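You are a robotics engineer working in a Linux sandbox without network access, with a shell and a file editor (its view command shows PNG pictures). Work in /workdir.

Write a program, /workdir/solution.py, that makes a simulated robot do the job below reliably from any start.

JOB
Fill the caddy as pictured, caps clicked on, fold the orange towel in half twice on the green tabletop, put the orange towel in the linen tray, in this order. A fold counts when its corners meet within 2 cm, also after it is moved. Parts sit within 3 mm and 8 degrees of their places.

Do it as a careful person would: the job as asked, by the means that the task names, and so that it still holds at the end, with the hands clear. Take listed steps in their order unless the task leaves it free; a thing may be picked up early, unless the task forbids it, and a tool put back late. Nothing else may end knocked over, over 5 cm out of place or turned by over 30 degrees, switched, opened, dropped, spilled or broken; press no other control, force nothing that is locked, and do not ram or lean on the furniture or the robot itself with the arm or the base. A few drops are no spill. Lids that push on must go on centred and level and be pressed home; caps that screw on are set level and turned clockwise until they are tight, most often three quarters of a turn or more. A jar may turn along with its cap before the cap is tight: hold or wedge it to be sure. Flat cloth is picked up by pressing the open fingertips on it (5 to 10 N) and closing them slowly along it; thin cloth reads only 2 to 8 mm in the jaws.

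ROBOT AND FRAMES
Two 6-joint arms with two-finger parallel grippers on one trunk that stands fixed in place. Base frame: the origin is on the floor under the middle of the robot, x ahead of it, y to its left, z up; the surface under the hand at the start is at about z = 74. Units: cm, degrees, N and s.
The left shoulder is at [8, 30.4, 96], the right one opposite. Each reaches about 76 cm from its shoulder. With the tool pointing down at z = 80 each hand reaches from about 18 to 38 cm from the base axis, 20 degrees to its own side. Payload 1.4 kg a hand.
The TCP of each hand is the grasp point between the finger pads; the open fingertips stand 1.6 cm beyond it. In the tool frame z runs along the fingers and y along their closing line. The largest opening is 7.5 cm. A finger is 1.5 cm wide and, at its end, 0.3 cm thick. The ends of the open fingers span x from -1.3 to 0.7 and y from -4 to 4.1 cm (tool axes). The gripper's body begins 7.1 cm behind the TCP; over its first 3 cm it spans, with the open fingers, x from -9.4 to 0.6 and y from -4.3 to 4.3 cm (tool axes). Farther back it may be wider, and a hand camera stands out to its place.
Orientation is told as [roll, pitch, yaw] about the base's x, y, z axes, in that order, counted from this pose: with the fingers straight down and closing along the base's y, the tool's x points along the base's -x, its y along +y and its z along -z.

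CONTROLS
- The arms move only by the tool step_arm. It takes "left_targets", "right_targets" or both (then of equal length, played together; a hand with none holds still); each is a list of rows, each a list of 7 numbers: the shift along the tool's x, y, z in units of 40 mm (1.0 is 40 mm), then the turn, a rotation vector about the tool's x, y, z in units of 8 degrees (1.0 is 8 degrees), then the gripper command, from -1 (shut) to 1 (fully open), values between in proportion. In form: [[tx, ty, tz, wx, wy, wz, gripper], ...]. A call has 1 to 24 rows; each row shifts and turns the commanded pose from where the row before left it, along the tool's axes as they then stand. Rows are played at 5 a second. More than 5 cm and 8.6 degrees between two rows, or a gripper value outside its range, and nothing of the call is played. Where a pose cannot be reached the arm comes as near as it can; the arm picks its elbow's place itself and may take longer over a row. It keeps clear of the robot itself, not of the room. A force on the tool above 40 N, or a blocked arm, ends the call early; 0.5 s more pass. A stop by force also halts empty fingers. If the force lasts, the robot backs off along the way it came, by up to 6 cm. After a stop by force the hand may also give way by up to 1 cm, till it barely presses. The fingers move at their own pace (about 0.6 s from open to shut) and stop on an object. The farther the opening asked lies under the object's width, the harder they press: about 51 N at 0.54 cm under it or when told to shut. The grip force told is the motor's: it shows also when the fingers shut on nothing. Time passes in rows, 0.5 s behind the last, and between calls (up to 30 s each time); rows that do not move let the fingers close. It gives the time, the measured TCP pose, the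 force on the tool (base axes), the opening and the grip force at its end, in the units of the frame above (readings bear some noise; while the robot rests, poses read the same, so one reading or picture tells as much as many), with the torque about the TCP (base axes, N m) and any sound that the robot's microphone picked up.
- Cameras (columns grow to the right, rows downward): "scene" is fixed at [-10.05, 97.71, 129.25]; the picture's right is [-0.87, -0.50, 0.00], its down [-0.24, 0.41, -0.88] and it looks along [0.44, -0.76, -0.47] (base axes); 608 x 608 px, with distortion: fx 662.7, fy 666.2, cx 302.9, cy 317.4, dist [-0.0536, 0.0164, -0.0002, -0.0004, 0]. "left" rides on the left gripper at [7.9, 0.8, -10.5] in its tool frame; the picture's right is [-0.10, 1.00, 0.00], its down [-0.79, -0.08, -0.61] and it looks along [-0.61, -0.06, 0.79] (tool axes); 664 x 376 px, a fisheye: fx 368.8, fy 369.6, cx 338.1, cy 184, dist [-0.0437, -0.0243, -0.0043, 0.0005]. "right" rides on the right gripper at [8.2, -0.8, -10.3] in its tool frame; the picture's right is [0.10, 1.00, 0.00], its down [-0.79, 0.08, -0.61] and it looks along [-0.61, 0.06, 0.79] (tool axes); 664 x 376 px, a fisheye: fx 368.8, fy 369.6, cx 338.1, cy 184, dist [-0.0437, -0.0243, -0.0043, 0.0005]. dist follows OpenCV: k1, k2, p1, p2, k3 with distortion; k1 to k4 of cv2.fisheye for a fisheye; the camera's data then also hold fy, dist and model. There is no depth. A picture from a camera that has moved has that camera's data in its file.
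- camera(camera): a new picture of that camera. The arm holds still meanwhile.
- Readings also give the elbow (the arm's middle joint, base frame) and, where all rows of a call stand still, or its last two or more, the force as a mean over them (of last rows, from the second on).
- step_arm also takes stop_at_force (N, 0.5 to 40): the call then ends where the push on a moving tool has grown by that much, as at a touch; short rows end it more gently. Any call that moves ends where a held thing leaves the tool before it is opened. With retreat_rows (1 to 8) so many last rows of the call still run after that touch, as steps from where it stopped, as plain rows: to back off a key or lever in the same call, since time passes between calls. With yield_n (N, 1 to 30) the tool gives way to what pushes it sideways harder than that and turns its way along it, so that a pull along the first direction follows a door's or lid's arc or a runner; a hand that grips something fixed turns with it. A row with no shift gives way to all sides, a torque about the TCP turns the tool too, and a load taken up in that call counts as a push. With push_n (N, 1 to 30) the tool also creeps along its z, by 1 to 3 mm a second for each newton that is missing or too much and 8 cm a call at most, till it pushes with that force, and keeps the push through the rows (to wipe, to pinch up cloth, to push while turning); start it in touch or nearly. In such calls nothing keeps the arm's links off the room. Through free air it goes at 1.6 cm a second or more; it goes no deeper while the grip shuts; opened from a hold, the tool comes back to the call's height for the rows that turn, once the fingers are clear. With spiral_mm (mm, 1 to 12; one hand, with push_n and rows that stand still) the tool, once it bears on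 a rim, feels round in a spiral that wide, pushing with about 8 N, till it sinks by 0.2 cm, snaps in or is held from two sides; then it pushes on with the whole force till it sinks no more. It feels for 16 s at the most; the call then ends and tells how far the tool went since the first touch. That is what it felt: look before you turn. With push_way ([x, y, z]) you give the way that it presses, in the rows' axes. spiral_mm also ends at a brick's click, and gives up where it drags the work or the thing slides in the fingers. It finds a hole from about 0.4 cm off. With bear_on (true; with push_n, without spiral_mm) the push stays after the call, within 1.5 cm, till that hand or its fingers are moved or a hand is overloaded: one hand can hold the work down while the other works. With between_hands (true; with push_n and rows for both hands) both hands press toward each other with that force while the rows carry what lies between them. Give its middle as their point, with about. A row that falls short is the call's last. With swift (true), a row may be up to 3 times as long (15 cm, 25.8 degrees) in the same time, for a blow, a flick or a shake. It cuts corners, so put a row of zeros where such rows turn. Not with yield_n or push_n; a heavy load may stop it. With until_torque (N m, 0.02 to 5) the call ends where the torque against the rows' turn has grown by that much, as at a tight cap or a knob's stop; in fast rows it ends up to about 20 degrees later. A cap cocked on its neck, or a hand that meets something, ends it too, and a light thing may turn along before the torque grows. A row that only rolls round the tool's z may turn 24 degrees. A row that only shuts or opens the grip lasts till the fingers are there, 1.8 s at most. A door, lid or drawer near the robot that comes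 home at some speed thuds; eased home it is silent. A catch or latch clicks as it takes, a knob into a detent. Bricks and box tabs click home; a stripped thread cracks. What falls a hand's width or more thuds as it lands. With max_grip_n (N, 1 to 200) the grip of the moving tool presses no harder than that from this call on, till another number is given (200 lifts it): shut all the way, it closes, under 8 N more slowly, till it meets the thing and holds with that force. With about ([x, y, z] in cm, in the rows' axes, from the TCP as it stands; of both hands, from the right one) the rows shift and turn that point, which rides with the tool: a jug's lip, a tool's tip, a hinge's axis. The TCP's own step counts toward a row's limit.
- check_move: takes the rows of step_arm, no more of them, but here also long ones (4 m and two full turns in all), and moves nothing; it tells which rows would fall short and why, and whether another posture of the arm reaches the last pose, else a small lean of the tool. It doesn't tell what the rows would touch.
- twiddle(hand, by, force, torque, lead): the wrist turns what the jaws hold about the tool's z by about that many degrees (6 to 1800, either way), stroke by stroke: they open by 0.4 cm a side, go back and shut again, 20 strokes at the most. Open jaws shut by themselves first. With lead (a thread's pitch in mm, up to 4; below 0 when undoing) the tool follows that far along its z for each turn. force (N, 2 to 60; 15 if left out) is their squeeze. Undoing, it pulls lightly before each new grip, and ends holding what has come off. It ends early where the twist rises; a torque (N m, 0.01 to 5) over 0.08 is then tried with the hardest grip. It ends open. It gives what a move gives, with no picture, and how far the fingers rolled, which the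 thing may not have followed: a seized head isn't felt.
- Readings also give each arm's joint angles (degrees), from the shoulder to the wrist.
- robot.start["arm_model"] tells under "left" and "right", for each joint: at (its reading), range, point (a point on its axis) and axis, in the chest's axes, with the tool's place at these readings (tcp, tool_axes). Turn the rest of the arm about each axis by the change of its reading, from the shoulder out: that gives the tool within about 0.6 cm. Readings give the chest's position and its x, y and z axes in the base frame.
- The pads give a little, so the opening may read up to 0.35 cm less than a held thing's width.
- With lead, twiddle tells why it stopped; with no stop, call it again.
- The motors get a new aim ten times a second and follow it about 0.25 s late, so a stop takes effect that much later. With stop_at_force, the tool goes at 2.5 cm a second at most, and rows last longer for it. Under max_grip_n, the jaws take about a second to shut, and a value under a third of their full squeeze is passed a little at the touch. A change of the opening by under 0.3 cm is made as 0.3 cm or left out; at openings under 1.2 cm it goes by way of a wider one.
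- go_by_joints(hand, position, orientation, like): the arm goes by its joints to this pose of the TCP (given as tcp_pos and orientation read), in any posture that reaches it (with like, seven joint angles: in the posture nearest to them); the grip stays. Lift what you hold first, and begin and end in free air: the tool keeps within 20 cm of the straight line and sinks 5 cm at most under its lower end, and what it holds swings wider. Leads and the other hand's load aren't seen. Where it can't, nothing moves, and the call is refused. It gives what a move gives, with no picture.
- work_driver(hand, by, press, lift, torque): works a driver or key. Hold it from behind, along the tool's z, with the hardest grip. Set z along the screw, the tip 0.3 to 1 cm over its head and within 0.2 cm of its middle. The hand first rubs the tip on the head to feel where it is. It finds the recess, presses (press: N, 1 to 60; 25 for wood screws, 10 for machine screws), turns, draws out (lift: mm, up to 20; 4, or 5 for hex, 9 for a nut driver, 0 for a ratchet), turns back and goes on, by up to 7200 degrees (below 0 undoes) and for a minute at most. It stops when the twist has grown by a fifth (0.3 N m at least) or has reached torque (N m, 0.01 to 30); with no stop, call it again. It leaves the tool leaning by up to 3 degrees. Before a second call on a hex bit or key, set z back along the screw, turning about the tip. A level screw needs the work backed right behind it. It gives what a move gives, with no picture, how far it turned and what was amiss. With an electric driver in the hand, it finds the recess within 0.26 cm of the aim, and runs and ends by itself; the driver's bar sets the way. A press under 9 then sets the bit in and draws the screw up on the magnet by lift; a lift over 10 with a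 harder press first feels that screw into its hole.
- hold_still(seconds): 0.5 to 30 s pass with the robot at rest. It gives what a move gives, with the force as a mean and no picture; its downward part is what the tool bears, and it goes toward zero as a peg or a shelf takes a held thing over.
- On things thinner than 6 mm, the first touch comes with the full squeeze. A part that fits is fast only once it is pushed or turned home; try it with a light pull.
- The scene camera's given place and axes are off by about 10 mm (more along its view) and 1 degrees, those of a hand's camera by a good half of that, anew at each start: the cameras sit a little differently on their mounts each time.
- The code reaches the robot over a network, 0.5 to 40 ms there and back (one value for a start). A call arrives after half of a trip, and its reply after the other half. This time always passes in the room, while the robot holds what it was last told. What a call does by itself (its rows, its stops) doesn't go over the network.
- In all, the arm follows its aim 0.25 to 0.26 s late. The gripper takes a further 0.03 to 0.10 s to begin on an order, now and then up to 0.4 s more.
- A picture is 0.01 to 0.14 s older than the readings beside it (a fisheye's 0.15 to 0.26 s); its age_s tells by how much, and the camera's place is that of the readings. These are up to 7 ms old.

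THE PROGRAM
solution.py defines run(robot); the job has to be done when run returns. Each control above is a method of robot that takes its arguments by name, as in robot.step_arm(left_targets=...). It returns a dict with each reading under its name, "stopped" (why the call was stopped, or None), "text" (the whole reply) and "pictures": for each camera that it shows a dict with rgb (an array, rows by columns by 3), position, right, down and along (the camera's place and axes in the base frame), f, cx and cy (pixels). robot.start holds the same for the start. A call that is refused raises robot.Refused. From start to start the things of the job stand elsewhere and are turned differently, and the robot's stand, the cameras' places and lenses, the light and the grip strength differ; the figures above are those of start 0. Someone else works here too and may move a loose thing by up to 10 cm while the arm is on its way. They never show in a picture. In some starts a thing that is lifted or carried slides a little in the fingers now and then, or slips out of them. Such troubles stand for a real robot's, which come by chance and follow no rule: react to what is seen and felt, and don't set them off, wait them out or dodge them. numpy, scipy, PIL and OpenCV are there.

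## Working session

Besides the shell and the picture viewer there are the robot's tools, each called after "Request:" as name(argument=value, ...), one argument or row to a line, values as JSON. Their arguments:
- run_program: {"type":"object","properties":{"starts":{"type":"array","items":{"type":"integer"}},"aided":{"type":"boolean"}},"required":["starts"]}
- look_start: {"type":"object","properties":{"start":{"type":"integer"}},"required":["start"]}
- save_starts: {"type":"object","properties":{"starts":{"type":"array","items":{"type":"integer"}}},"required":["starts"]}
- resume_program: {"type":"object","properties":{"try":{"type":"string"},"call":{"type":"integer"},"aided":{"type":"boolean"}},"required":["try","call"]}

Start 0 reads:
t: 0.0
left_tcp_pos: [31.52, 36.66, 102.96]
left_orientation: [0.6, -0.5, -0.9]
left_force: [0.1, -0.3, 0.8]
left_ft_torque: [0.0, -0.01, 0.01]
left_width: 7.51
left_gripper_force: 0.1
left_joint angles: [-12.2, 7.9, 0.0, 84.7, 86.8, 90.5, -13.1]
left_elbow: [11.52, 31.21, 122.2]
right_tcp_pos: [30.78, -30.03, 102.96]
right_orientation: [-0.9, -0.9, 0.9]
right_force: [0.4, 1.3, 0.6]
right_ft_torque: [0.0, 0.0, 0.0]
right_width: 7.51
right_gripper_force: 0.1
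right_joint angles: [0.6, 4.4, 0.0, 88.6, 86.1, 90.9, -0.3]
right_elbow: [9.99, -30.02, 122.29]
chest position: [0.0, 0.01, 96.0]
chest axes: [[1.0, 0.0, 0.0], [0.0, 1.0, 0.0], [0.0, 0.0, 1.0]]
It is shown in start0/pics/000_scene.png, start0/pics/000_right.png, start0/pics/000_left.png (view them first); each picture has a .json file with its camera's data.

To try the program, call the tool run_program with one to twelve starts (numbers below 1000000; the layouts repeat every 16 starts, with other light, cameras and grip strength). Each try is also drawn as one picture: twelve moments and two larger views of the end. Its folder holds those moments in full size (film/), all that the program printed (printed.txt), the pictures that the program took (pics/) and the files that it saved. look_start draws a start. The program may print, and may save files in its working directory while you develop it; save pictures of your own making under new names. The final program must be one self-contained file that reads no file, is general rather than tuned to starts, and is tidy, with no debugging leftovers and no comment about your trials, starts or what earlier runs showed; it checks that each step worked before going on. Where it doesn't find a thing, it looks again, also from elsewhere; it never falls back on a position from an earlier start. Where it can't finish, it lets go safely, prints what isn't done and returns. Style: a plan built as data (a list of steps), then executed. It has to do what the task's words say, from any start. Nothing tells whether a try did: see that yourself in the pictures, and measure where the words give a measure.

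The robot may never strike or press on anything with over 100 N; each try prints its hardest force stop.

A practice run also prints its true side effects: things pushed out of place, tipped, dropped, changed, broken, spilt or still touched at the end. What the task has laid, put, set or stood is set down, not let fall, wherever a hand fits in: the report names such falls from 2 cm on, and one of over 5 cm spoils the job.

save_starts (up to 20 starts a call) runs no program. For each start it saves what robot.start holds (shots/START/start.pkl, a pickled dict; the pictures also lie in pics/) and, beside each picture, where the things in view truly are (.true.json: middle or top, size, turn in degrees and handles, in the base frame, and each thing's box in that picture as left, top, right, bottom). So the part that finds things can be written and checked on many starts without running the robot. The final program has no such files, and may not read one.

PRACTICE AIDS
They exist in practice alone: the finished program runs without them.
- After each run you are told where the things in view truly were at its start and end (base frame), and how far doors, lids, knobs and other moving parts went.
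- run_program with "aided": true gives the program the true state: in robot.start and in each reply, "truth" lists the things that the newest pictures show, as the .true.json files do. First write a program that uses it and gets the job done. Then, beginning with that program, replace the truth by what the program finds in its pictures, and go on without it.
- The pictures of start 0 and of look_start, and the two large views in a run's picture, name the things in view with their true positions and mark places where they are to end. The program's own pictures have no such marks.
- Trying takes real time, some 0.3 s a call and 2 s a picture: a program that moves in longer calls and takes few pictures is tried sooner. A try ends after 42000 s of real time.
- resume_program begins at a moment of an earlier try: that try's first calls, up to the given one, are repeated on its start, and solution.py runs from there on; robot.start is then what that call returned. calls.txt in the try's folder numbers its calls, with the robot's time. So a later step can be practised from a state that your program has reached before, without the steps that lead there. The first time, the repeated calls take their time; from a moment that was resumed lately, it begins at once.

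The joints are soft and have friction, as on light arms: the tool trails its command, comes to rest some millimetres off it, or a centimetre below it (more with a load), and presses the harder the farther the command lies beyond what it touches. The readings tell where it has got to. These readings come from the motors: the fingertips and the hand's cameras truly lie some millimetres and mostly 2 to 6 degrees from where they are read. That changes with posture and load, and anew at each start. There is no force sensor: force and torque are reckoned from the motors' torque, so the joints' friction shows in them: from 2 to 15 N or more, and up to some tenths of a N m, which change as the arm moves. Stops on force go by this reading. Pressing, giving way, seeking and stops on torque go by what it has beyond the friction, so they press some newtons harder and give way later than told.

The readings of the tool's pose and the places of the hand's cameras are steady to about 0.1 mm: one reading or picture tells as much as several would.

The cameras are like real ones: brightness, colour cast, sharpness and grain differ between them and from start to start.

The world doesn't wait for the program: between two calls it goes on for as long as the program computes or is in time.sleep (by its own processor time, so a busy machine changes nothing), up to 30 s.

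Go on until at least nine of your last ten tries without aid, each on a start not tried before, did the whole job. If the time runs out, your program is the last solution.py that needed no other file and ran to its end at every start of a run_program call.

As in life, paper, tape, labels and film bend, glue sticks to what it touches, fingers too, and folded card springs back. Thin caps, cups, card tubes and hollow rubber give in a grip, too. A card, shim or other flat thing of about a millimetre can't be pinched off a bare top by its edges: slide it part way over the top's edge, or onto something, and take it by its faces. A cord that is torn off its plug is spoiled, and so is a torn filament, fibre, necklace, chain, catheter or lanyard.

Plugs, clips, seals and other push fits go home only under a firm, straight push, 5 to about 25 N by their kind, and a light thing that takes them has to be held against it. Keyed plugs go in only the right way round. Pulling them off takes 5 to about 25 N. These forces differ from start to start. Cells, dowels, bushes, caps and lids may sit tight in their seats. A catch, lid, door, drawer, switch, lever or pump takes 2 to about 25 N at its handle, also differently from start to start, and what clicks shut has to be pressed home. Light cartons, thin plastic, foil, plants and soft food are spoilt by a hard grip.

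```bash
cd /workdir; ls -laR . | head -50; cat start0/pics/*.json; nproc; free -g; python3 -c "import cv2, scipy, numpy; print(cv2.__version__, scipy.__version__, numpy.__version__)"
```

```text
.:
total 16
drwxr-xr-x  4 agent agent 4096 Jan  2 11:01 .
drwxr-xr-x 22 root  root  4096 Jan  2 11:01 ..
drwxr-xr-x  2 agent agent 4096 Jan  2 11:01 pics
drwxr-xr-x  3 agent agent 4096 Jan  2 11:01 start0

./pics:
total 8
drwxr-xr-x 2 agent agent 4096 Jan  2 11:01 .
drwxr-xr-x 4 agent agent 4096 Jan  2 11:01 ..

./start0:
total 12
drwxr-xr-x 3 agent agent 4096 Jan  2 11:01 .
drwxr-xr-x 4 agent agent 4096 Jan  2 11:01 ..
drwxr-xr-x 2 agent agent 4096 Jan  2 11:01 pics

./start0/pics:
total 1252
drwxr-xr-x 2 agent agent   4096 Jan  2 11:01 .
drwxr-xr-x 3 agent agent   4096 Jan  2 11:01 ..
-rw-r--r-- 1 agent agent    273 Jan  1  1970 000_left.json
-rw-r--r-- 1 agent agent 352173 Jan  1  1970 000_left.png
-rw-r--r-- 1 agent agent    276 Jan  1  1970 000_right.json
-rw-r--r-- 1 agent agent 374900 Jan  1  1970 000_right.png
-rw-r--r-- 1 agent agent    278 Jan  1  1970 000_scene.json
-rw-r--r-- 1 agent agent 529636 Jan  1  1970 000_scene.png
{"position": [23.65, 37.55, 113.26], "right": [0.1146, 0.9934, 0.0098], "down": [0.78, -0.0961, 0.6183], "along": [0.6151, -0.0632, -0.7859], "f": 368.8, "cx": 338.1, "cy": 184.0, "fy": 369.6, "dist": [-0.0437, -0.0243, -0.0043, 0.0005], "model": "fisheye", "age_s": 0.214}{"position": [22.46, -30.76, 113.13], "right": [-0.1123, 0.9935, -0.0186], "down": [0.7756, 0.0993, 0.6233], "along": [0.6211, 0.0556, -0.7818], "f": 368.8, "cx": 338.1, "cy": 184.0, "fy": 369.6, "dist": [-0.0437, -0.0243, -0.0043, 0.0005], "model": "fisheye", "age_s": 0.227}{"position": [-10.05, 97.71, 129.25], "right": [-0.8668, -0.4986, 0.0], "down": [-0.2367, 0.4115, -0.8801],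 "along": [0.4388, -0.7629, -0.4747], "f": 662.7, "cx": 302.9, "cy": 317.4, "fy": 666.2, "dist": [-0.0536, 0.0164, -0.0002, -0.0004, 0], "model": "radial", "age_s": 0.113}2
               total        used        free      shared  buff/cache   available
Mem:               3           0           3           0           0           3
Swap:              0           0           0
4.12.0 1.16.1 2.3.5
```

View /workdir/start0/pics/000_scene.png

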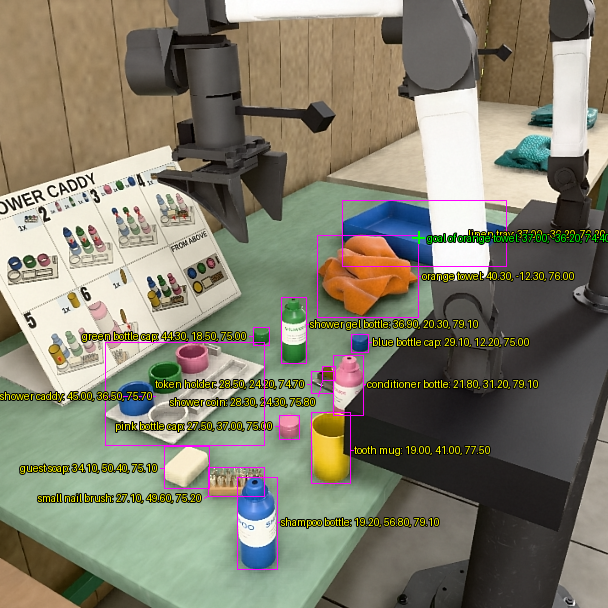

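View /workdir/start0/pics/000_right.png

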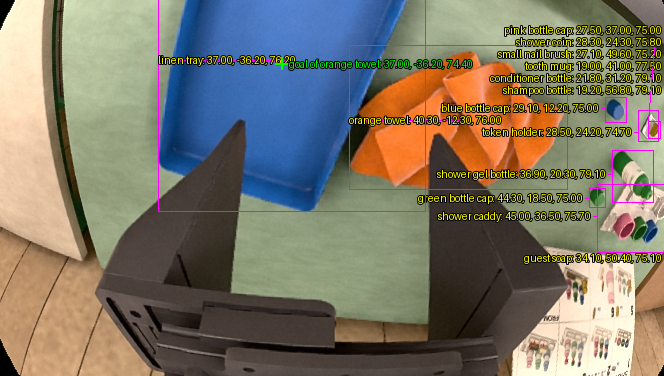

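View /workdir/start0/pics/000_left.png

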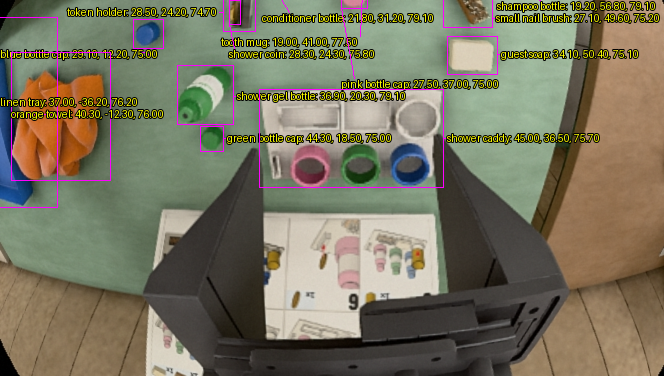

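Request:
save_starts(
  starts=[0,1,2,3,4,5,6,7,8,9,10,11,12,13,14,15],
)

```text
shots/0: start.pkl, pics/000_scene.true.json, pics/000_right.true.json, pics/000_left.true.json
shots/1: start.pkl, pics/000_scene.true.json, pics/000_right.true.json, pics/000_left.true.json
shots/2: start.pkl, pics/000_scene.true.json, pics/000_right.true.json, pics/000_left.true.json
shots/3: start.pkl, pics/000_scene.true.json, pics/000_right.true.json, pics/000_left.true.json
shots/4: start.pkl, pics/000_scene.true.json, pics/000_right.true.json, pics/000_left.true.json
shots/5: start.pkl, pics/000_scene.true.json, pics/000_right.true.json, pics/000_left.true.json
shots/6: start.pkl, pics/000_scene.true.json, pics/000_right.true.json, pics/000_left.true.json
shots/7: start.pkl, pics/000_scene.true.json, pics/000_right.true.json, pics/000_left.true.json
shots/8: start.pkl, pics/000_scene.true.json, pics/000_right.true.json, pics/000_left.true.json
shots/9: start.pkl, pics/000_scene.true.json, pics/000_right.true.json, pics/000_left.true.json
shots/10: start.pkl, pics/000_scene.true.json, pics/000_right.true.json, pics/000_left.true.json
shots/11: start.pkl, pics/000_scene.true.json, pics/000_right.true.json, pics/000_left.true.json
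shots/12: start.pkl, pics/000_scene.true.json, pics/000_right.true.json, pics/000_left.true.json
shots/13: start.pkl, pics/000_scene.true.json, pics/000_right.true.json, pics/000_left.true.json
shots/14: start.pkl, pics/000_scene.true.json, pics/000_right.true.json, pics/000_left.true.json
shots/15: start.pkl, pics/000_scene.true.json, pics/000_right.true.json, pics/000_left.true.json
```

```bash
cd /workdir; ls -R shots/0; cat shots/0/pics/000_scene.true.json; echo; python3 -c "
import pickle
s=pickle.load(open('shots/0/start.pkl','rb'))
for k,v in s.items():
    if k!='pictures': print(k,':',v)
for k,v in s['pictures'].items(): print(k,{a:(b if a!='rgb' else b.shape) for a,b in v.items()})
"
```

```text
shots/0:
pics
start.pkl

shots/0/pics:
000_left.json
000_left.png
000_left.true.json
000_right.json
000_right.png
000_right.true.json
000_scene.json
000_scene.png
000_scene.true.json
{"time_s": 0.0, "things": [{"name": "shampoo bottle", "centre": [19.2, 56.8, 79.1], "size": [3.8, 3.8, 10.2], "yaw": -134.0, "tilt": 0, "foot_top_z": [74.0, 84.2], "box": [237, 477, 277, 569]}, {"name": "shower gel bottle", "centre": [36.9, 20.3, 79.1], "size": [3.8, 3.8, 10.2], "yaw": 151.0, "tilt": 0, "foot_top_z": [74.0, 84.2], "box": [281, 297, 306, 363]}, {"name": "conditioner bottle", "centre": [21.8, 31.2, 79.1], "size": [3.8, 3.8, 10.2], "yaw": 36.0, "tilt": 0, "foot_top_z": [74.0, 84.2], "box": [333, 355, 363, 415]}, {"name": "tooth mug", "centre": [19.0, 41.0, 77.5], "size": [5.0, 4.9, 7.0], "yaw": -3.0, "tilt": 0, "foot_top_z": [74.0, 81.0], "box": [311, 412, 350, 483]}, {"name": "guest soap", "centre": [34.1, 50.4, 75.1], "size": [5.0, 3.4, 2.2], "yaw": -88.0, "tilt": 0, "foot_top_z": [74.0, 76.2], "box": [164, 446, 209, 488]}, {"name": "small nail brush", "centre": [27.1, 49.6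, 75.2], "size": [6.4, 2.4, 2.5], "yaw": 32.0, "tilt": 0, "foot_top_z": [74.0, 76.5], "box": [208, 467, 264, 496]}, {"name": "shower coin", "centre": [28.3, 24.3, 75.8], "size": [0.3, 2.6, 2.6], "yaw": -100.0, "tilt": 10, "foot_top_z": [74.3, 77.3], "box": [322, 366, 335, 380]}, {"name": "blue bottle cap", "centre": [29.1, 12.2, 75.0], "size": [2.7, 2.7, 2.0], "yaw": 49.0, "tilt": 0, "foot_top_z": [74.0, 76.0], "box": [351, 334, 368, 352]}, {"name": "green bottle cap", "centre": [44.3, 18.5, 75.0], "size": [2.7, 2.7, 2.0], "yaw": 83.0, "tilt": 0, "foot_top_z": [74.0, 76.0], "box": [253, 327, 269, 345]}, {"name": "pink bottle cap", "centre": [27.5, 37.0, 75.0], "size": [2.7, 2.7, 2.0], "yaw": 96.0, "tilt": 0, "foot_top_z": [74.0, 76.0], "box": [279, 415, 299, 439]}, {"name": "orange towel", "centre": [40.3, -12.3, 76.0], "corners": [[30.5, -15.4, 74.4], [47.7, -24.2, 74.3], [44.4, -2.9, 75.9], [33.3, 2.5, 74.3]], "top_z": 79.9, "own_corners": [[39.9, -6.4, 74.2], [48.2, -20.5, 74.3], [40.5, -25.2, 75.0], [33.3, 2.5, 74.3]], "lies_open": 0.26, "box": [317, 235, 418, 317]}, {"name": "green tabletop", "top": [47.0, -1.0, 74.0], "size": [132.0, 68.0], "yaw": 90.0}, {"name": "kit basket", "top": [37.0, -36.2, 74.4], "size": [20.4, 30.4], "yaw": -98.0}, {"name": "linen tray", "centre": [37.0, -36.2, 76.2], "size": [21.0, 31.0, 4.5], "yaw": -98.0, "tilt": 0, "foot_top_z": [74.0, 78.5], "box": [342, 200, 506, 266]}, {"name": "token holder", "centre": [28.5, 24.2, 74.7], "size": [3.0, 4.0, 1.4], "yaw": -100.0, "tilt": 0, "foot_top_z": [74.0, 75.4], "box": [311, 371, 333, 393]}, {"name": "shower caddy", "centre": [45.0, 36.5, 75.7], "size": [21.6, 12.4, 3.4], "yaw": -90.0, "tilt": 0, "foot_top_z": [74.0, 77.4], "box": [105, 342, 264, 445]}]}
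stopped : None
text : t: 0.0
left_tcp_pos: [31.52, 36.66, 102.96]
left_orientation: [0.6, -0.5, -0.9]
left_force: [0.1, -0.3, 0.8]
left_ft_torque: [0.0, -0.01, 0.01]
left_width: 7.51
left_gripper_force: 0.1
left_joint angles: [-12.2, 7.9, 0.0, 84.7, 86.8, 90.5, -13.1]
left_elbow: [11.52, 31.21, 122.2]
right_tcp_pos: [30.78, -30.03, 102.96]
right_orientation: [-0.9, -0.9, 0.9]
right_force: [0.4, 1.3, 0.6]
right_ft_torque: [0.0, 0.0, 0.0]
right_width: 7.51
right_gripper_force: 0.1
right_joint angles: [0.6, 4.4, 0.0, 88.6, 86.1, 90.9, -0.3]
right_elbow: [9.99, -30.02, 122.29]
chest position: [0.0, 0.01, 96.0]
chest axes: [[1.0, 0.0, 0.0], [0.0, 1.0, 0.0], [0.0, 0.0, 1.0]]
t : 0.0
left_tcp_pos : [31.52, 36.66, 102.96]
left_orientation : [0.6, -0.5, -0.9]
left_force : [0.1, -0.3, 0.8]
left_ft_torque : [0.0, -0.01, 0.01]
left_width : 7.51
left_gripper_force : 0.1
left_joint angles : [-12.2, 7.9, 0.0, 84.7, 86.8, 90.5, -13.1]
left_elbow : [11.52, 31.21, 122.2]
right_tcp_pos : [30.78, -30.03, 102.96]
right_orientation : [-0.9, -0.9, 0.9]
right_force : [0.4, 1.3, 0.6]
right_ft_torque : [0.0, 0.0, 0.0]
right_width : 7.51
right_gripper_force : 0.1
right_joint angles : [0.6, 4.4, 0.0, 88.6, 86.1, 90.9, -0.3]
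right_elbow : [9.99, -30.02, 122.29]
chest position : [0.0, 0.01, 96.0]
chest axes : [[1.0, 0.0, 0.0], [0.0, 1.0, 0.0], [0.0, 0.0, 1.0]]
arm_model : {'left': {'at': [-12.17, 7.88, 0.0, 84.74, 86.76, 90.45, -13.08], 'range': [[-148.0, 173.0], [-88.0, 118.0], [0.0, 0.0], [2.0, 175.0], [-88.0, 88.0], [2.0, 178.0], [-118.0, 118.0]], 'point': [[6.0, 30.0, -4.09], [7.96, 30.42, 0.0], [7.96, 30.42, 0.0], [11.5, 31.18, 26.15], [35.69, 36.4, 31.02], [39.63, 37.25, 23.66], [35.8, 36.45, 20.09]], 'axis': [[0.0, 0.0, -1.0], [-0.2108, 0.9775, 0.0], [0.0, 0.0, 0.0], [-0.2108, 0.9775, 0.0], [-0.2108, 0.9775, 0.0], [0.9775, 0.2108, 0.0106], [-0.0087, -0.0099, 0.9999]], 'slides': [False, False, False, False, False, False, False], 'tcp': [31.51, 36.65, 6.96], 'tool_axes': [[-0.9998, 0.016, -0.0086], [0.0159, 0.9998, 0.0101], [0.0087, 0.0099, -0.9999]]}, 'right': {'at': [0.63, 4.37, 0.0, 88.57, 86.13, 90.91, -0.31], 'range': [[-148.0, 173.0], [-88.0, 118.0], [0.0, 0.0], [2.0, 175.0], [-88.0, 88.0], [2.0, 178.0], [-118.0, 118.0]], 'point': [[6.0, -30.0, -4.09], [8.0, -29.98, 0.0], [8.0, -29.98, 0.0], [10.01, -29.95, 26.32], [34.79, -29.68, 31.06], [38.85, -29.64, 23.72], [34.96, -29.74, 20.13]], 'axis': [[0.0, 0.0, 1.0], [-0.0109, 0.9999, 0.0], [0.0, 0.0, 0.0], [-0.0109, 0.9999, 0.0], [-0.0109, 0.9999, 0.0], [-0.9998, -0.0109, -0.0161], [0.0163, -0.0157, -0.9997]], 'slides': [False, False, False, False, False, False, False], 'tcp': [30.78, -30.02, 6.96], 'tool_axes': [[-0.9997, -0.0163, -0.016], [-0.0161, 0.9997, -0.016], [0.0163, -0.0157, -0.9997]]}}
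scene {'position': array([-10.05,  97.71, 129.25]), 'right': array([-0.8668, -0.4986,  0.    ]), 'down': array([-0.2367,  0.4115, -0.8801]), 'along': array([ 0.4388, -0.7629, -0.4747]), 'f': 662.7, 'cx': 302.9, 'cy': 317.4, 'fy': 666.2, 'dist': array([-0.0536,  0.0164, -0.0002, -0.0004,  0.    ]), 'model': 'radial', 'age_s': 0.113, 'rgb': (608, 608, 3)}
right {'position': array([ 22.46, -30.76, 113.13]), 'right': array([-0.1123,  0.9935, -0.0186]), 'down': array([0.7756, 0.0993, 0.6233]), 'along': array([ 0.6211,  0.0556, -0.7818]), 'f': 368.8, 'cx': 338.1, 'cy': 184.0, 'fy': 369.6, 'dist': array([-0.0437, -0.0243, -0.0043,  0.0005]), 'model': 'fisheye', 'age_s': 0.227, 'rgb': (376, 664, 3)}
left {'position': array([ 23.65,  37.55, 113.26]), 'right': array([0.1146, 0.9934, 0.0098]), 'down': array([ 0.78  , -0.0961,  0.6183]), 'along': array([ 0.6151, -0.0632, -0.7859]), 'f': 368.8, 'cx': 338.1, 'cy': 184.0, 'fy': 369.6, 'dist': array([-0.0437, -0.0243, -0.0043,  0.0005]), 'model': 'fisheye', 'age_s': 0.214, 'rgb': (376, 664, 3)}
```

```bash
cd /workdir; mkdir -p v; python3 -c "
import cv2,numpy as np
for g in range(4):
    ims=[cv2.imread(f'shots/{i}/pics/000_scene.png') for i in range(g*4,g*4+4)]
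    cv2.imwrite(f'v/sc{g}.png',np.vstack([np.hstack(ims[:2]),np.hstack(ims[2:])]))
"
```

```text
(no output)
```

View /workdir/v/sc0.png

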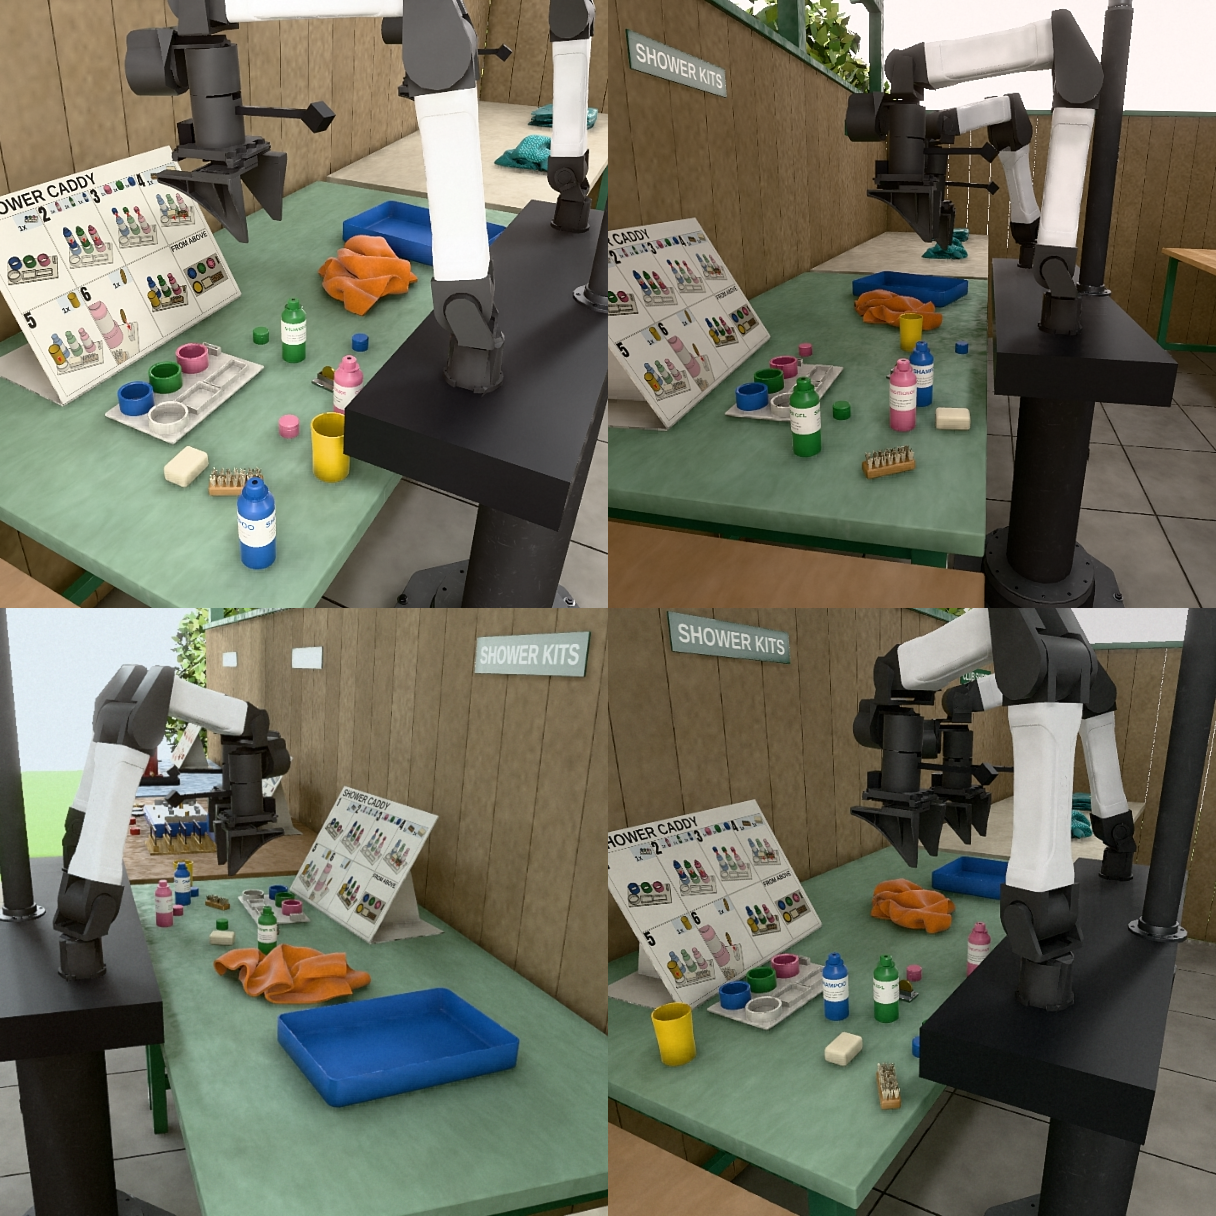

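View /workdir/v/sc1.png

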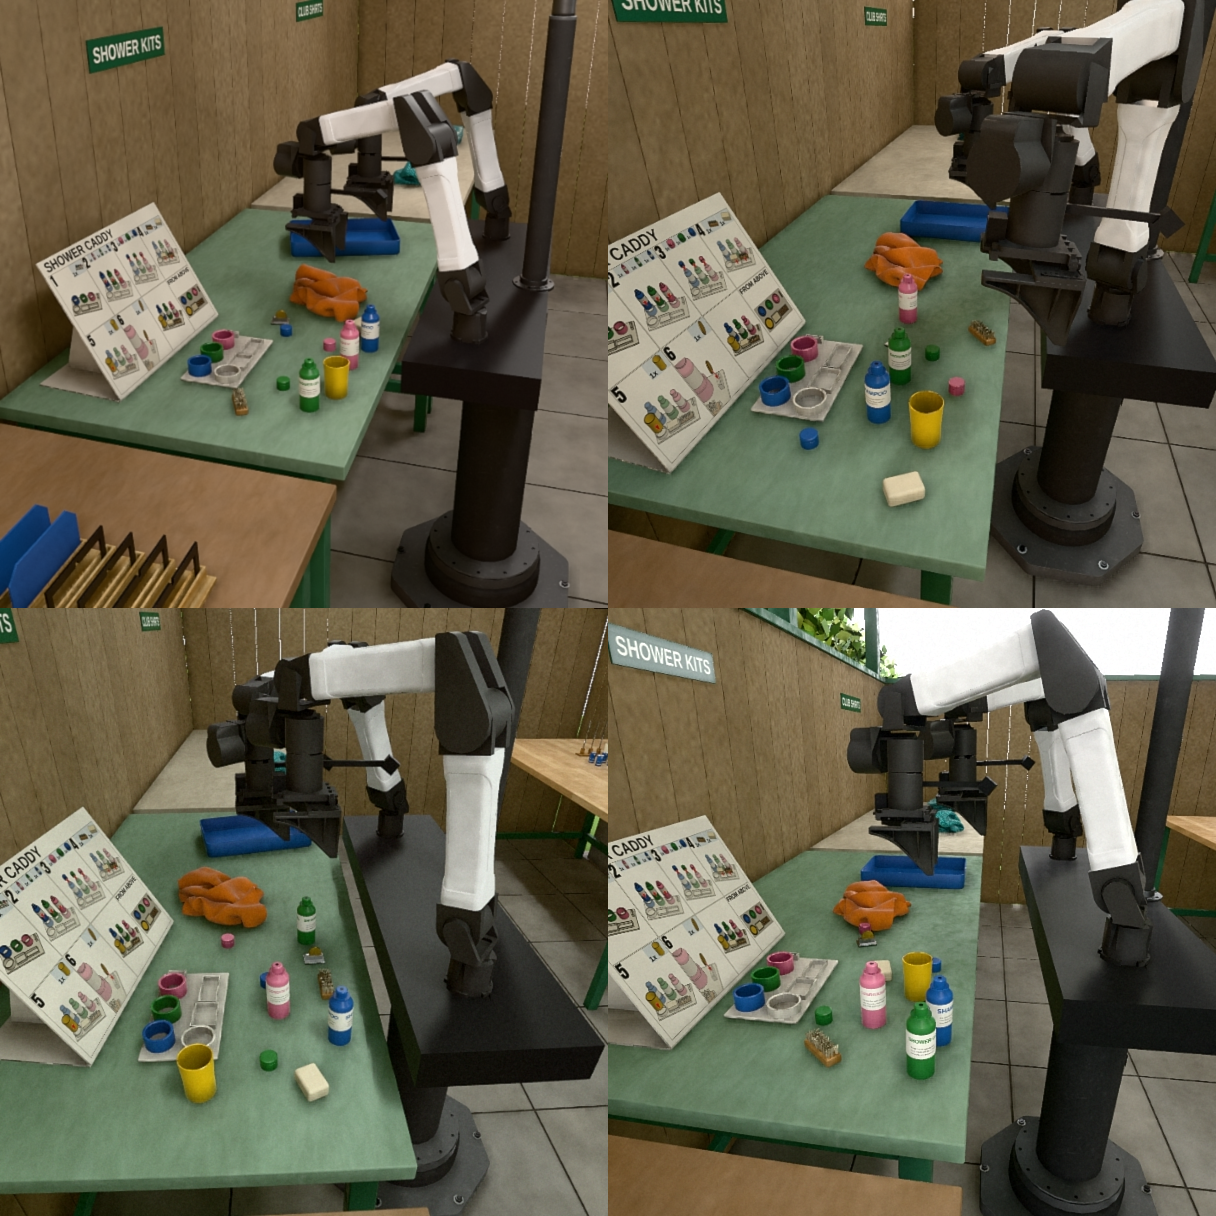

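View /workdir/v/sc2.png

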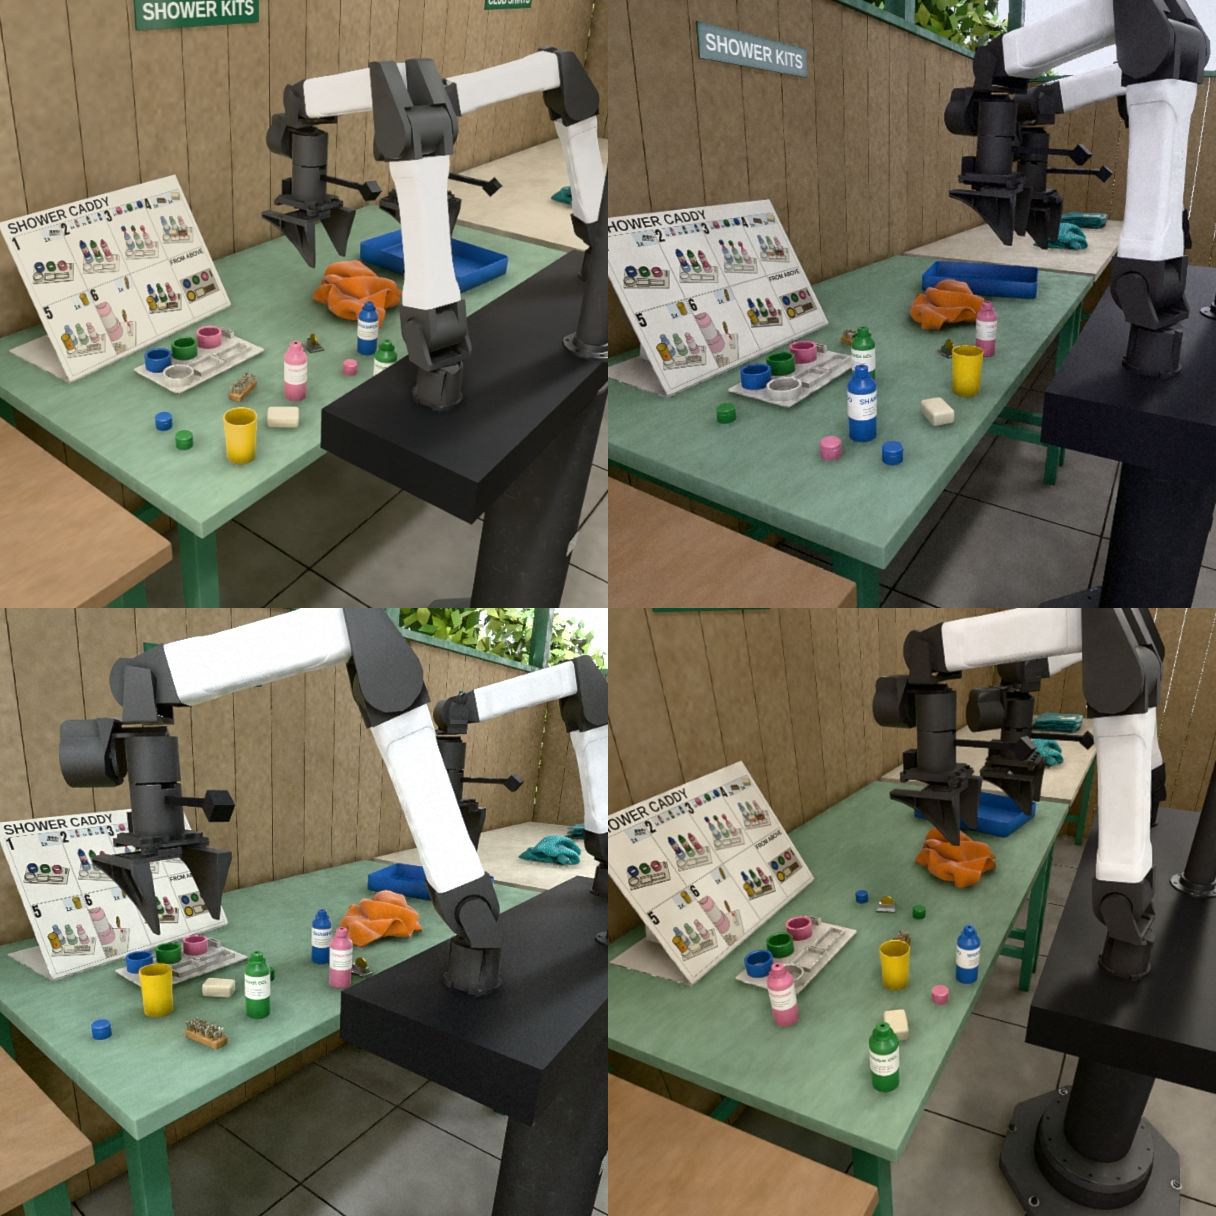

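View /workdir/v/sc3.png

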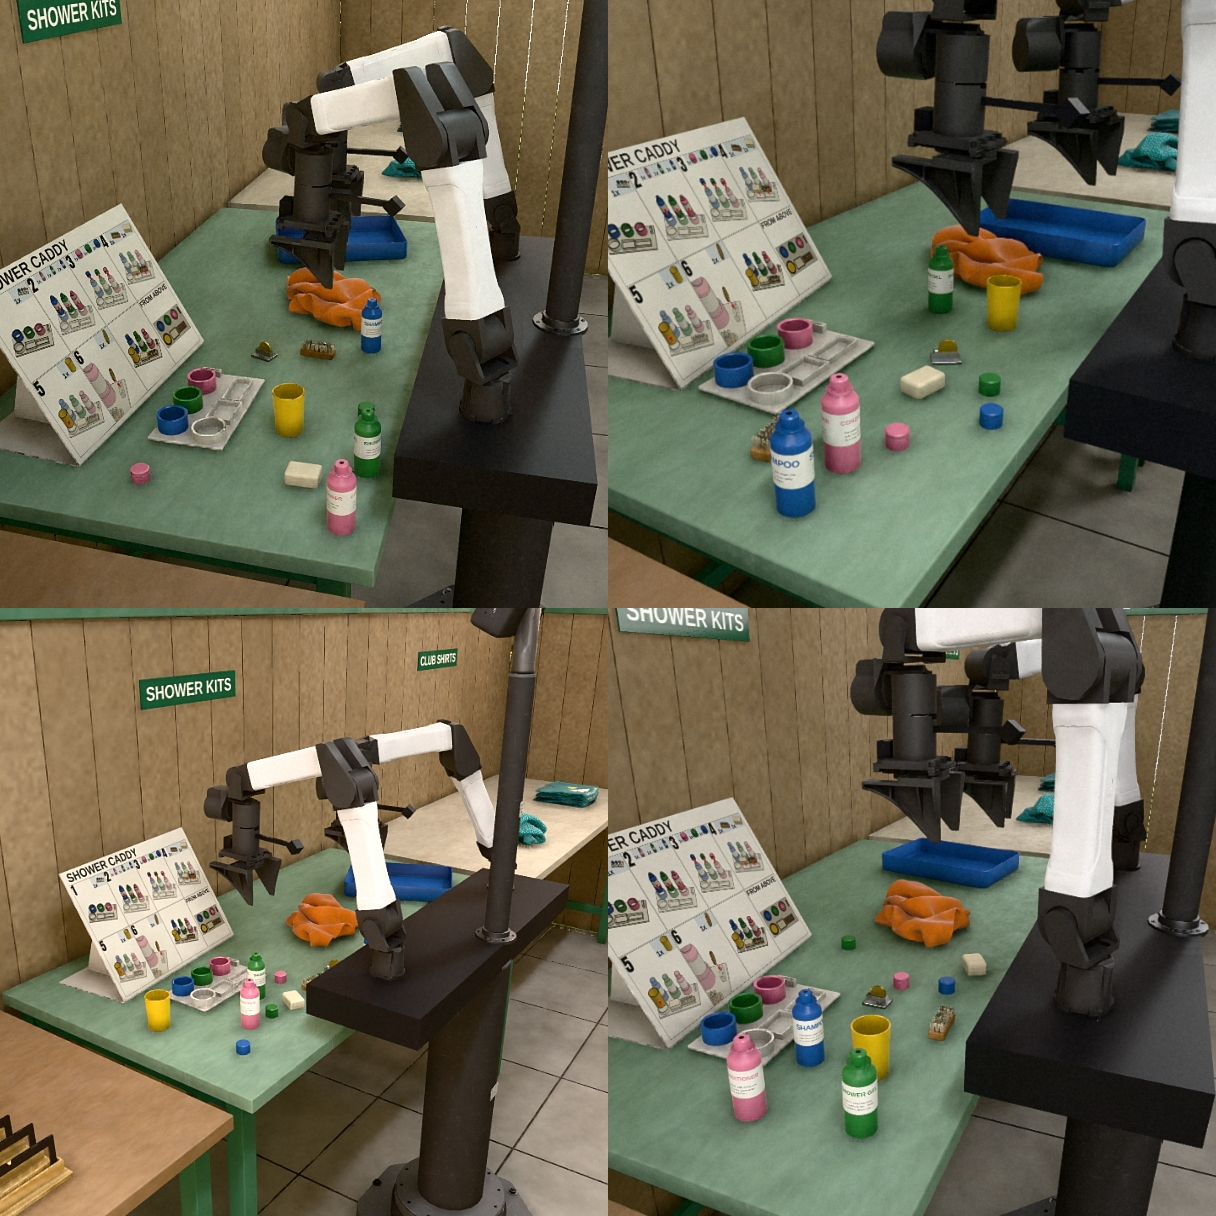

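```bash
cd /workdir; cat > truth_all.py <<'E'
import json,pickle,glob
for i in range(16):
    th={}
    for f in glob.glob(f'shots/{i}/pics/*.true.json'):
        for t in json.load(open(f))['things']: th[t['name']]=t
    s=pickle.load(open(f'shots/{i}/start.pkl','rb'))
    print(i,'L',s['left_tcp_pos'],s['left_orientation'],'R',s['right_tcp_pos'],s['right_orientation'])
    o=[]
    for n,t in th.items():
        if n=='orange towel': print('   towel',t['centre'],t['own_corners'],t['top_z'],t['lies_open']); continue
        c=t.get('centre',t.get('top'))
        if n=='kit basket': continue
        o.append(f"{n.replace('bottle','b').replace('shower ','')}:{c[0]:.0f},{c[1]:.0f}"+(f"/{t['yaw']:.0f}" if any(k in n for k in('soap','brush','coin','holder','caddy','tray','tabletop')) else '')+(f" t{t['tilt']}" if t.get('tilt') else '')+(f" z{c[2]}" if 'top' in t else ''))
    print('   ',' | '.join(sorted(o)))
E
python3 truth_all.py
```

```text
0 L [31.52, 36.66, 102.96] [0.6, -0.5, -0.9] R [30.78, -30.03, 102.96] [-0.9, -0.9, 0.9]
   towel [40.3, -12.3, 76.0] [[39.9, -6.4, 74.2], [48.2, -20.5, 74.3], [40.5, -25.2, 75.0], [33.3, 2.5, 74.3]] 79.9 0.26
    blue b cap:29,12 | caddy:45,36/-90 | coin:28,24/-100 t10 | conditioner b:22,31 | gel b:37,20 | green b cap:44,18 | green tabletop:47,-1/90 z74.0 | guest soap:34,50/-88 | linen tray:37,-36/-98 | pink b cap:28,37 | shampoo b:19,57 | small nail brush:27,50/32 | token holder:28,24/-100 | tooth mug:19,41
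1 L [27.55, 28.39, 100.77] [0.3, -0.1, -0.1] R [27.29, -1.69, 95.84] [-0.3, -0.3, 0.3]
   towel [41.3, -12.2, 76.1] [[37.8, -7.5, 74.2], [52.2, -15.1, 74.3], [48.3, -23.4, 74.8], [29.3, -4.9, 74.3]] 80.3 0.26
    blue b cap:22,11 | caddy:50,36/-90 | coin:33,28/-115 t10 | conditioner b:29,45 | gel b:41,54 | green b cap:39,44 | green tabletop:52,-1/90 z74.0 | guest soap:22,43/-174 | pink b cap:54,19 | shampoo b:28,36 | small nail brush:29,56/31 | token holder:33,28/-115 | tooth mug:33,11
2 L [34.98, 18.59, 95.92] [0.5, -0.4, 0.0] R [32.16, -9.04, 95.87] [-0.2, -0.4, 0.4]
   towel [43.0, -15.5, 76.2] [[39.0, -11.4, 74.2], [54.1, -17.4, 74.3], [50.9, -25.7, 75.2], [30.7, -9.9, 74.3]] 80.4 0.25
    blue b cap:34,43 | caddy:50,26/-90 | coin:45,12/-110 t10 | conditioner b:24,22 | gel b:42,-1 | green b cap:36,17 | green tabletop:52,-11/90 z74.0 | guest soap:34,8/158 | leaflet:71,22 | pink b cap:28,29 | shampoo b:30,37 | small nail brush:38,32/124 | token holder:46,12/-110 | tooth mug:32,50
3 L [28.63, 17.3, 98.49] [0.3, -0.2, -0.3] R [31.19, -11.89, 95.9] [0.1, -0.2, 0.4]
   towel [49.4, -18.9, 76.1] [[45.7, -14.4, 74.2], [60.3, -21.5, 74.3], [56.8, -29.7, 74.9], [37.4, -12.3, 74.3]] 80.2 0.25
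    blue b cap:22,32 | caddy:50,26/-90 | coin:31,18/-92 t10 | conditioner b:23,6 | gel b:31,25 | green b cap:22,27 | green tabletop:52,-11/90 z74.0 | guest soap:31,37/-88 | linen tray:37,-48/-92 | pink b cap:33,11 | shampoo b:38,28 | small nail brush:21,41/-54 | token holder:31,18/-92 | tooth mug:50,48
4 L [35.35, 17.36, 95.89] [-0.3, 0.1, -0.2] R [30.95, -12.28, 95.91] [0.8, 0.0, 0.2]
   towel [44.5, -6.0, 76.1] [[42.2, -0.8, 74.2], [54.1, -11.9, 74.3], [48.3, -18.4, 74.7], [35.1, 3.6, 74.3]] 80.9 0.25
    blue b cap:48,16 | caddy:55,32/-90 | coin:51,10/-77 t10 | conditioner b:30,26 | gel b:33,45 | green b cap:40,39 | green tabletop:57,-6/90 z74.0 | guest soap:32,8/63 | linen tray:51,-46/-71 | pink b cap:36,20 | shampoo b:28,18 | small nail brush:46,48/119 | token holder:51,10/-77 | tooth mug:30,38
5 L [18.16, 53.48, 98.87] [1.1, 0.4, 0.5] R [27.18, -0.28, 95.91] [0.7, 0.2, 0.4]
   towel [50.1, -6.4, 76.1] [[49.3, -0.8, 74.2], [58.5, -14.3, 74.3], [51.1, -19.2, 75.3], [43.6, 4.9, 74.3]] 80.3 0.26
    blue b cap:49,57 | coin:42,29/-113 t10 | conditioner b:43,18 | gel b:40,39 | green b cap:35,31 | green tabletop:57,4/90 z74.0 | guest soap:34,63/-150 | linen tray:40,-38/-92 | pink b cap:30,40 | shampoo b:41,49 | small nail brush:27,22/-50 | token holder:43,29/-113 | tooth mug:33,52
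6 L [25.05, 10.44, 101.13] [-0.6, 0.3, -0.3] R [32.02, -9.09, 95.91] [0.6, 0.1, 0.2]
   towel [48.7, -17.5, 76.1] [[46.1, -12.3, 74.2], [58.8, -22.5, 74.3], [53.4, -29.6, 75.1], [37.9, -8.0, 74.3]] 80.2 0.25
    blue b cap:36,14 | caddy:50,22/-90 | coin:27,7/-86 t10 | conditioner b:34,22 | gel b:28,-0 | green b cap:36,33 | guest soap:30,38/-67 | leaflet:70,11 | pink b cap:45,0 | shampoo b:25,28 | small nail brush:26,16/-87 | token holder:27,7/-86 | tooth mug:46,38
7 L [35.31, 18.04, 95.89] [0.3, -0.5, -0.1] R [26.84, -5.61, 98.14] [0.1, -0.4, 0.2]
   towel [54.8, -13.9, 76.1] [[54.0, -8.1, 74.2], [63.0, -21.8, 74.3], [55.5, -26.9, 75.0], [47.4, -3.0, 74.3]] 80.1 0.25
    blue b cap:35,15 | caddy:60,26/-90 | coin:50,6/-66 t10 | conditioner b:42,34 | gel b:34,44 | green b cap:50,35 | green tabletop:62,-11/90 z74.0 | guest soap:44,20/107 | pink b cap:52,-0 | shampoo b:32,37 | small nail brush:48,43/-40 | token holder:51,6/-66 | tooth mug:37,25
8 L [33.82, 20.7, 98.03] [0.3, -0.4, 0.0] R [27.01, -2.64, 95.8] [-0.1, 0.4, 0.4]
   towel [51.4, -10.7, 76.1] [[48.0, -6.0, 74.2], [62.2, -13.9, 74.3], [58.1, -21.9, 75.0], [38.0, -2.1, 74.3]] 80.4 0.25
    blue b cap:43,50 | caddy:55,32/-90 | coin:43,13/-114 t10 | conditioner b:34,29 | gel b:23,18 | green b cap:37,51 | green tabletop:57,-6/90 z74.0 | guest soap:30,36/-139 | pink b cap:32,16 | shampoo b:35,7 | small nail brush:41,34/108 | token holder:43,13/-114 | tooth mug:29,47
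9 L [28.75, 16.43, 99.11] [0.2, 1.1, -0.1] R [26.89, -3.93, 95.91] [0.6, 0.1, 0.3]
   towel [52.8, -15.2, 76.1] [[53.4, -9.4, 74.2], [59.2, -24.7, 74.3], [51.0, -27.8, 75.4], [49.1, -2.6, 74.3]] 80.0 0.25
    blue b cap:34,47 | caddy:60,32/-90 | coin:41,10/-120 t10 | conditioner b:36,6 | gel b:48,30 | green b cap:60,49 | green tabletop:62,-6/90 z74.0 | guest soap:33,34/139 | pink b cap:41,50 | shampoo b:40,44 | small nail brush:60,14/-20 | token holder:42,10/-120 | tooth mug:33,24
10 L [28.05, 56.98, 95.98] [0.9, 0.0, 0.2] R [26.67, -4.96, 95.92] [0.5, 0.3, 0.3]
   towel [48.4, -9.9, 76.1] [[48.3, -4.1, 74.2], [55.8, -18.5, 74.3], [48.0, -22.5, 75.4], [42.1, 5.3, 74.3]] 80.3 0.26
    blue b cap:47,60 | caddy:60,36/-90 | coin:34,15/-91 t10 | conditioner b:34,22 | gel b:36,39 | green b cap:45,29 | green tabletop:62,-1/90 z74.0 | guest soap:46,39/-144 | pink b cap:44,10 | shampoo b:44,16 | small nail brush:35,50/8 | token holder:34,15/-91 | tooth mug:48,50
11 L [32.06, 23.01, 99.82] [-0.5, -0.2, 0.1] R [26.9, -5.0, 95.85] [-0.1, -0.3, 0.2]
   towel [47.4, -17.4, 76.1] [[45.8, -11.9, 74.2], [56.9, -23.9, 74.3], [50.2, -29.9, 75.2], [38.7, -7.2, 74.3]] 80.3 0.26
    blue b cap:59,9 | caddy:60,32/-90 | coin:52,10/-72 t10 | conditioner b:52,47 | gel b:33,52 | green b cap:45,10 | green tabletop:62,-6/90 z74.0 | guest soap:36,43/121 | pink b cap:32,33 | shampoo b:30,26 | small nail brush:44,23/-88 | token holder:53,10/-72 | tooth mug:40,32
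12 L [31.8, 10.34, 95.97] [0.3, -0.4, -0.3] R [34.72, -18.87, 95.87] [-0.3, -0.2, 0.2]
   towel [40.5, -23.9, 76.1] [[37.6, -18.9, 74.2], [50.9, -28.2, 74.3], [46.0, -35.7, 75.1], [27.9, -13.4, 74.3]] 80.1 0.26
    blue b cap:22,24 | caddy:50,22/-90 | coin:47,2/-109 t10 | conditioner b:23,44 | gel b:22,31 | green b cap:25,17 | green tabletop:52,-16/90 z74.0 | guest soap:30,36/-178 | leaflet:71,19 | pink b cap:53,41 | shampoo b:28,-6 | small nail brush:37,-1/174 | token holder:47,2/-109 | tooth mug:36,24
13 L [31.52, 28.55, 95.96] [0.3, -0.5, 0.0] R [27.09, -2.33, 95.88] [0.6, 0.2, 0.4]
   towel [49.5, -11.0, 76.0] [[45.7, -6.5, 74.2], [60.5, -13.2, 74.3], [57.0, -21.7, 74.6], [37.1, -4.6, 74.3]] 80.1 0.26
    blue b cap:27,36 | caddy:55,36/-90 | coin:38,24/-57 t10 | conditioner b:37,51 | gel b:47,10 | green b cap:30,30 | green tabletop:57,-1/90 z74.0 | guest soap:37,33/-106 | linen tray:43,-33/-92 | pink b cap:34,45 | shampoo b:37,59 | small nail brush:45,52/-83 | token holder:38,25/-57 | tooth mug:36,10
14 L [36.91, 30.25, 95.87] [0.5, 0.1, -0.7] R [27.16, 0.54, 97.9] [0.3, 0.3, 0.4]
   towel [45.5, -6.3, 76.1] [[43.7, -0.8, 74.2], [54.9, -12.7, 74.3], [48.3, -18.8, 75.2], [37.2, 3.9, 74.3]] 80.3 0.26
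    blue b cap:23,54 | caddy:45,36/-90 | coin:28,15/-54 t10 | conditioner b:28,46 | gel b:35,35 | green b cap:27,40 | green tabletop:47,-1/90 z74.0 | guest soap:26,34/-32 | leaflet:67,34 | pink b cap:35,26 | shampoo b:21,9 | small nail brush:27,24/-105 | token holder:28,15/-54 | tooth mug:43,57
15 L [27.15, 19.32, 102.79] [-0.6, 0.1, 0.0] R [25.83, -8.43, 99.28] [0.5, 0.2, 0.2]
   towel [44.2, -14.5, 76.1] [[42.1, -9.2, 74.2], [54.1, -20.2, 74.3], [48.1, -26.5, 75.5], [35.1, -5.1, 74.3]] 80.3 0.25
    blue b cap:29,12 | caddy:50,32/-90 | coin:37,20/-89 t10 | conditioner b:40,50 | gel b:27,47 | green b cap:52,3 | green tabletop:52,-6/90 z74.0 | guest soap:27,4/-59 | pink b cap:36,14 | shampoo b:39,38 | small nail brush:26,24/-86 | token holder:38,20/-89 | tooth mug:30,37
```

Request:
look_start(
  start=13,
)

```text
t: 0.0
left_tcp_pos: [31.52, 28.55, 95.96]
left_orientation: [0.3, -0.5, 0.0]
left_force: [0.2, 0.2, -0.2]
left_ft_torque: [-0.01, -0.01, 0.01]
left_width: 7.5
left_gripper_force: 0.1
left_joint angles: [3.0, 5.7, 0.0, 103.2, 70.6, 90.3, 3.0]
left_elbow: [10.6, 29.8, 122.3]
right_tcp_pos: [27.09, -2.33, 95.88]
right_orientation: [0.6, 0.2, 0.4]
right_force: [0.1, -0.1, 0.4]
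right_ft_torque: [0.02, 0.0, 0.01]
right_width: 7.5
right_gripper_force: 0.1
right_joint angles: [47.1, 23.0, 0.0, 81.7, 75.1, 89.4, 46.8]
right_elbow: [14.4, -20.98, 120.31]
chest position: [0.0, -0.0, 96.01]
chest axes: [[1.0, 0.0004, 0.0], [-0.0004, 1.0, 0.0], [0.0, 0.0, 1.0]]
pictures: runs/002_start13/pics/000_scene.png, runs/002_start13/pics/000_right.png, runs/002_start13/pics/000_left.png
```

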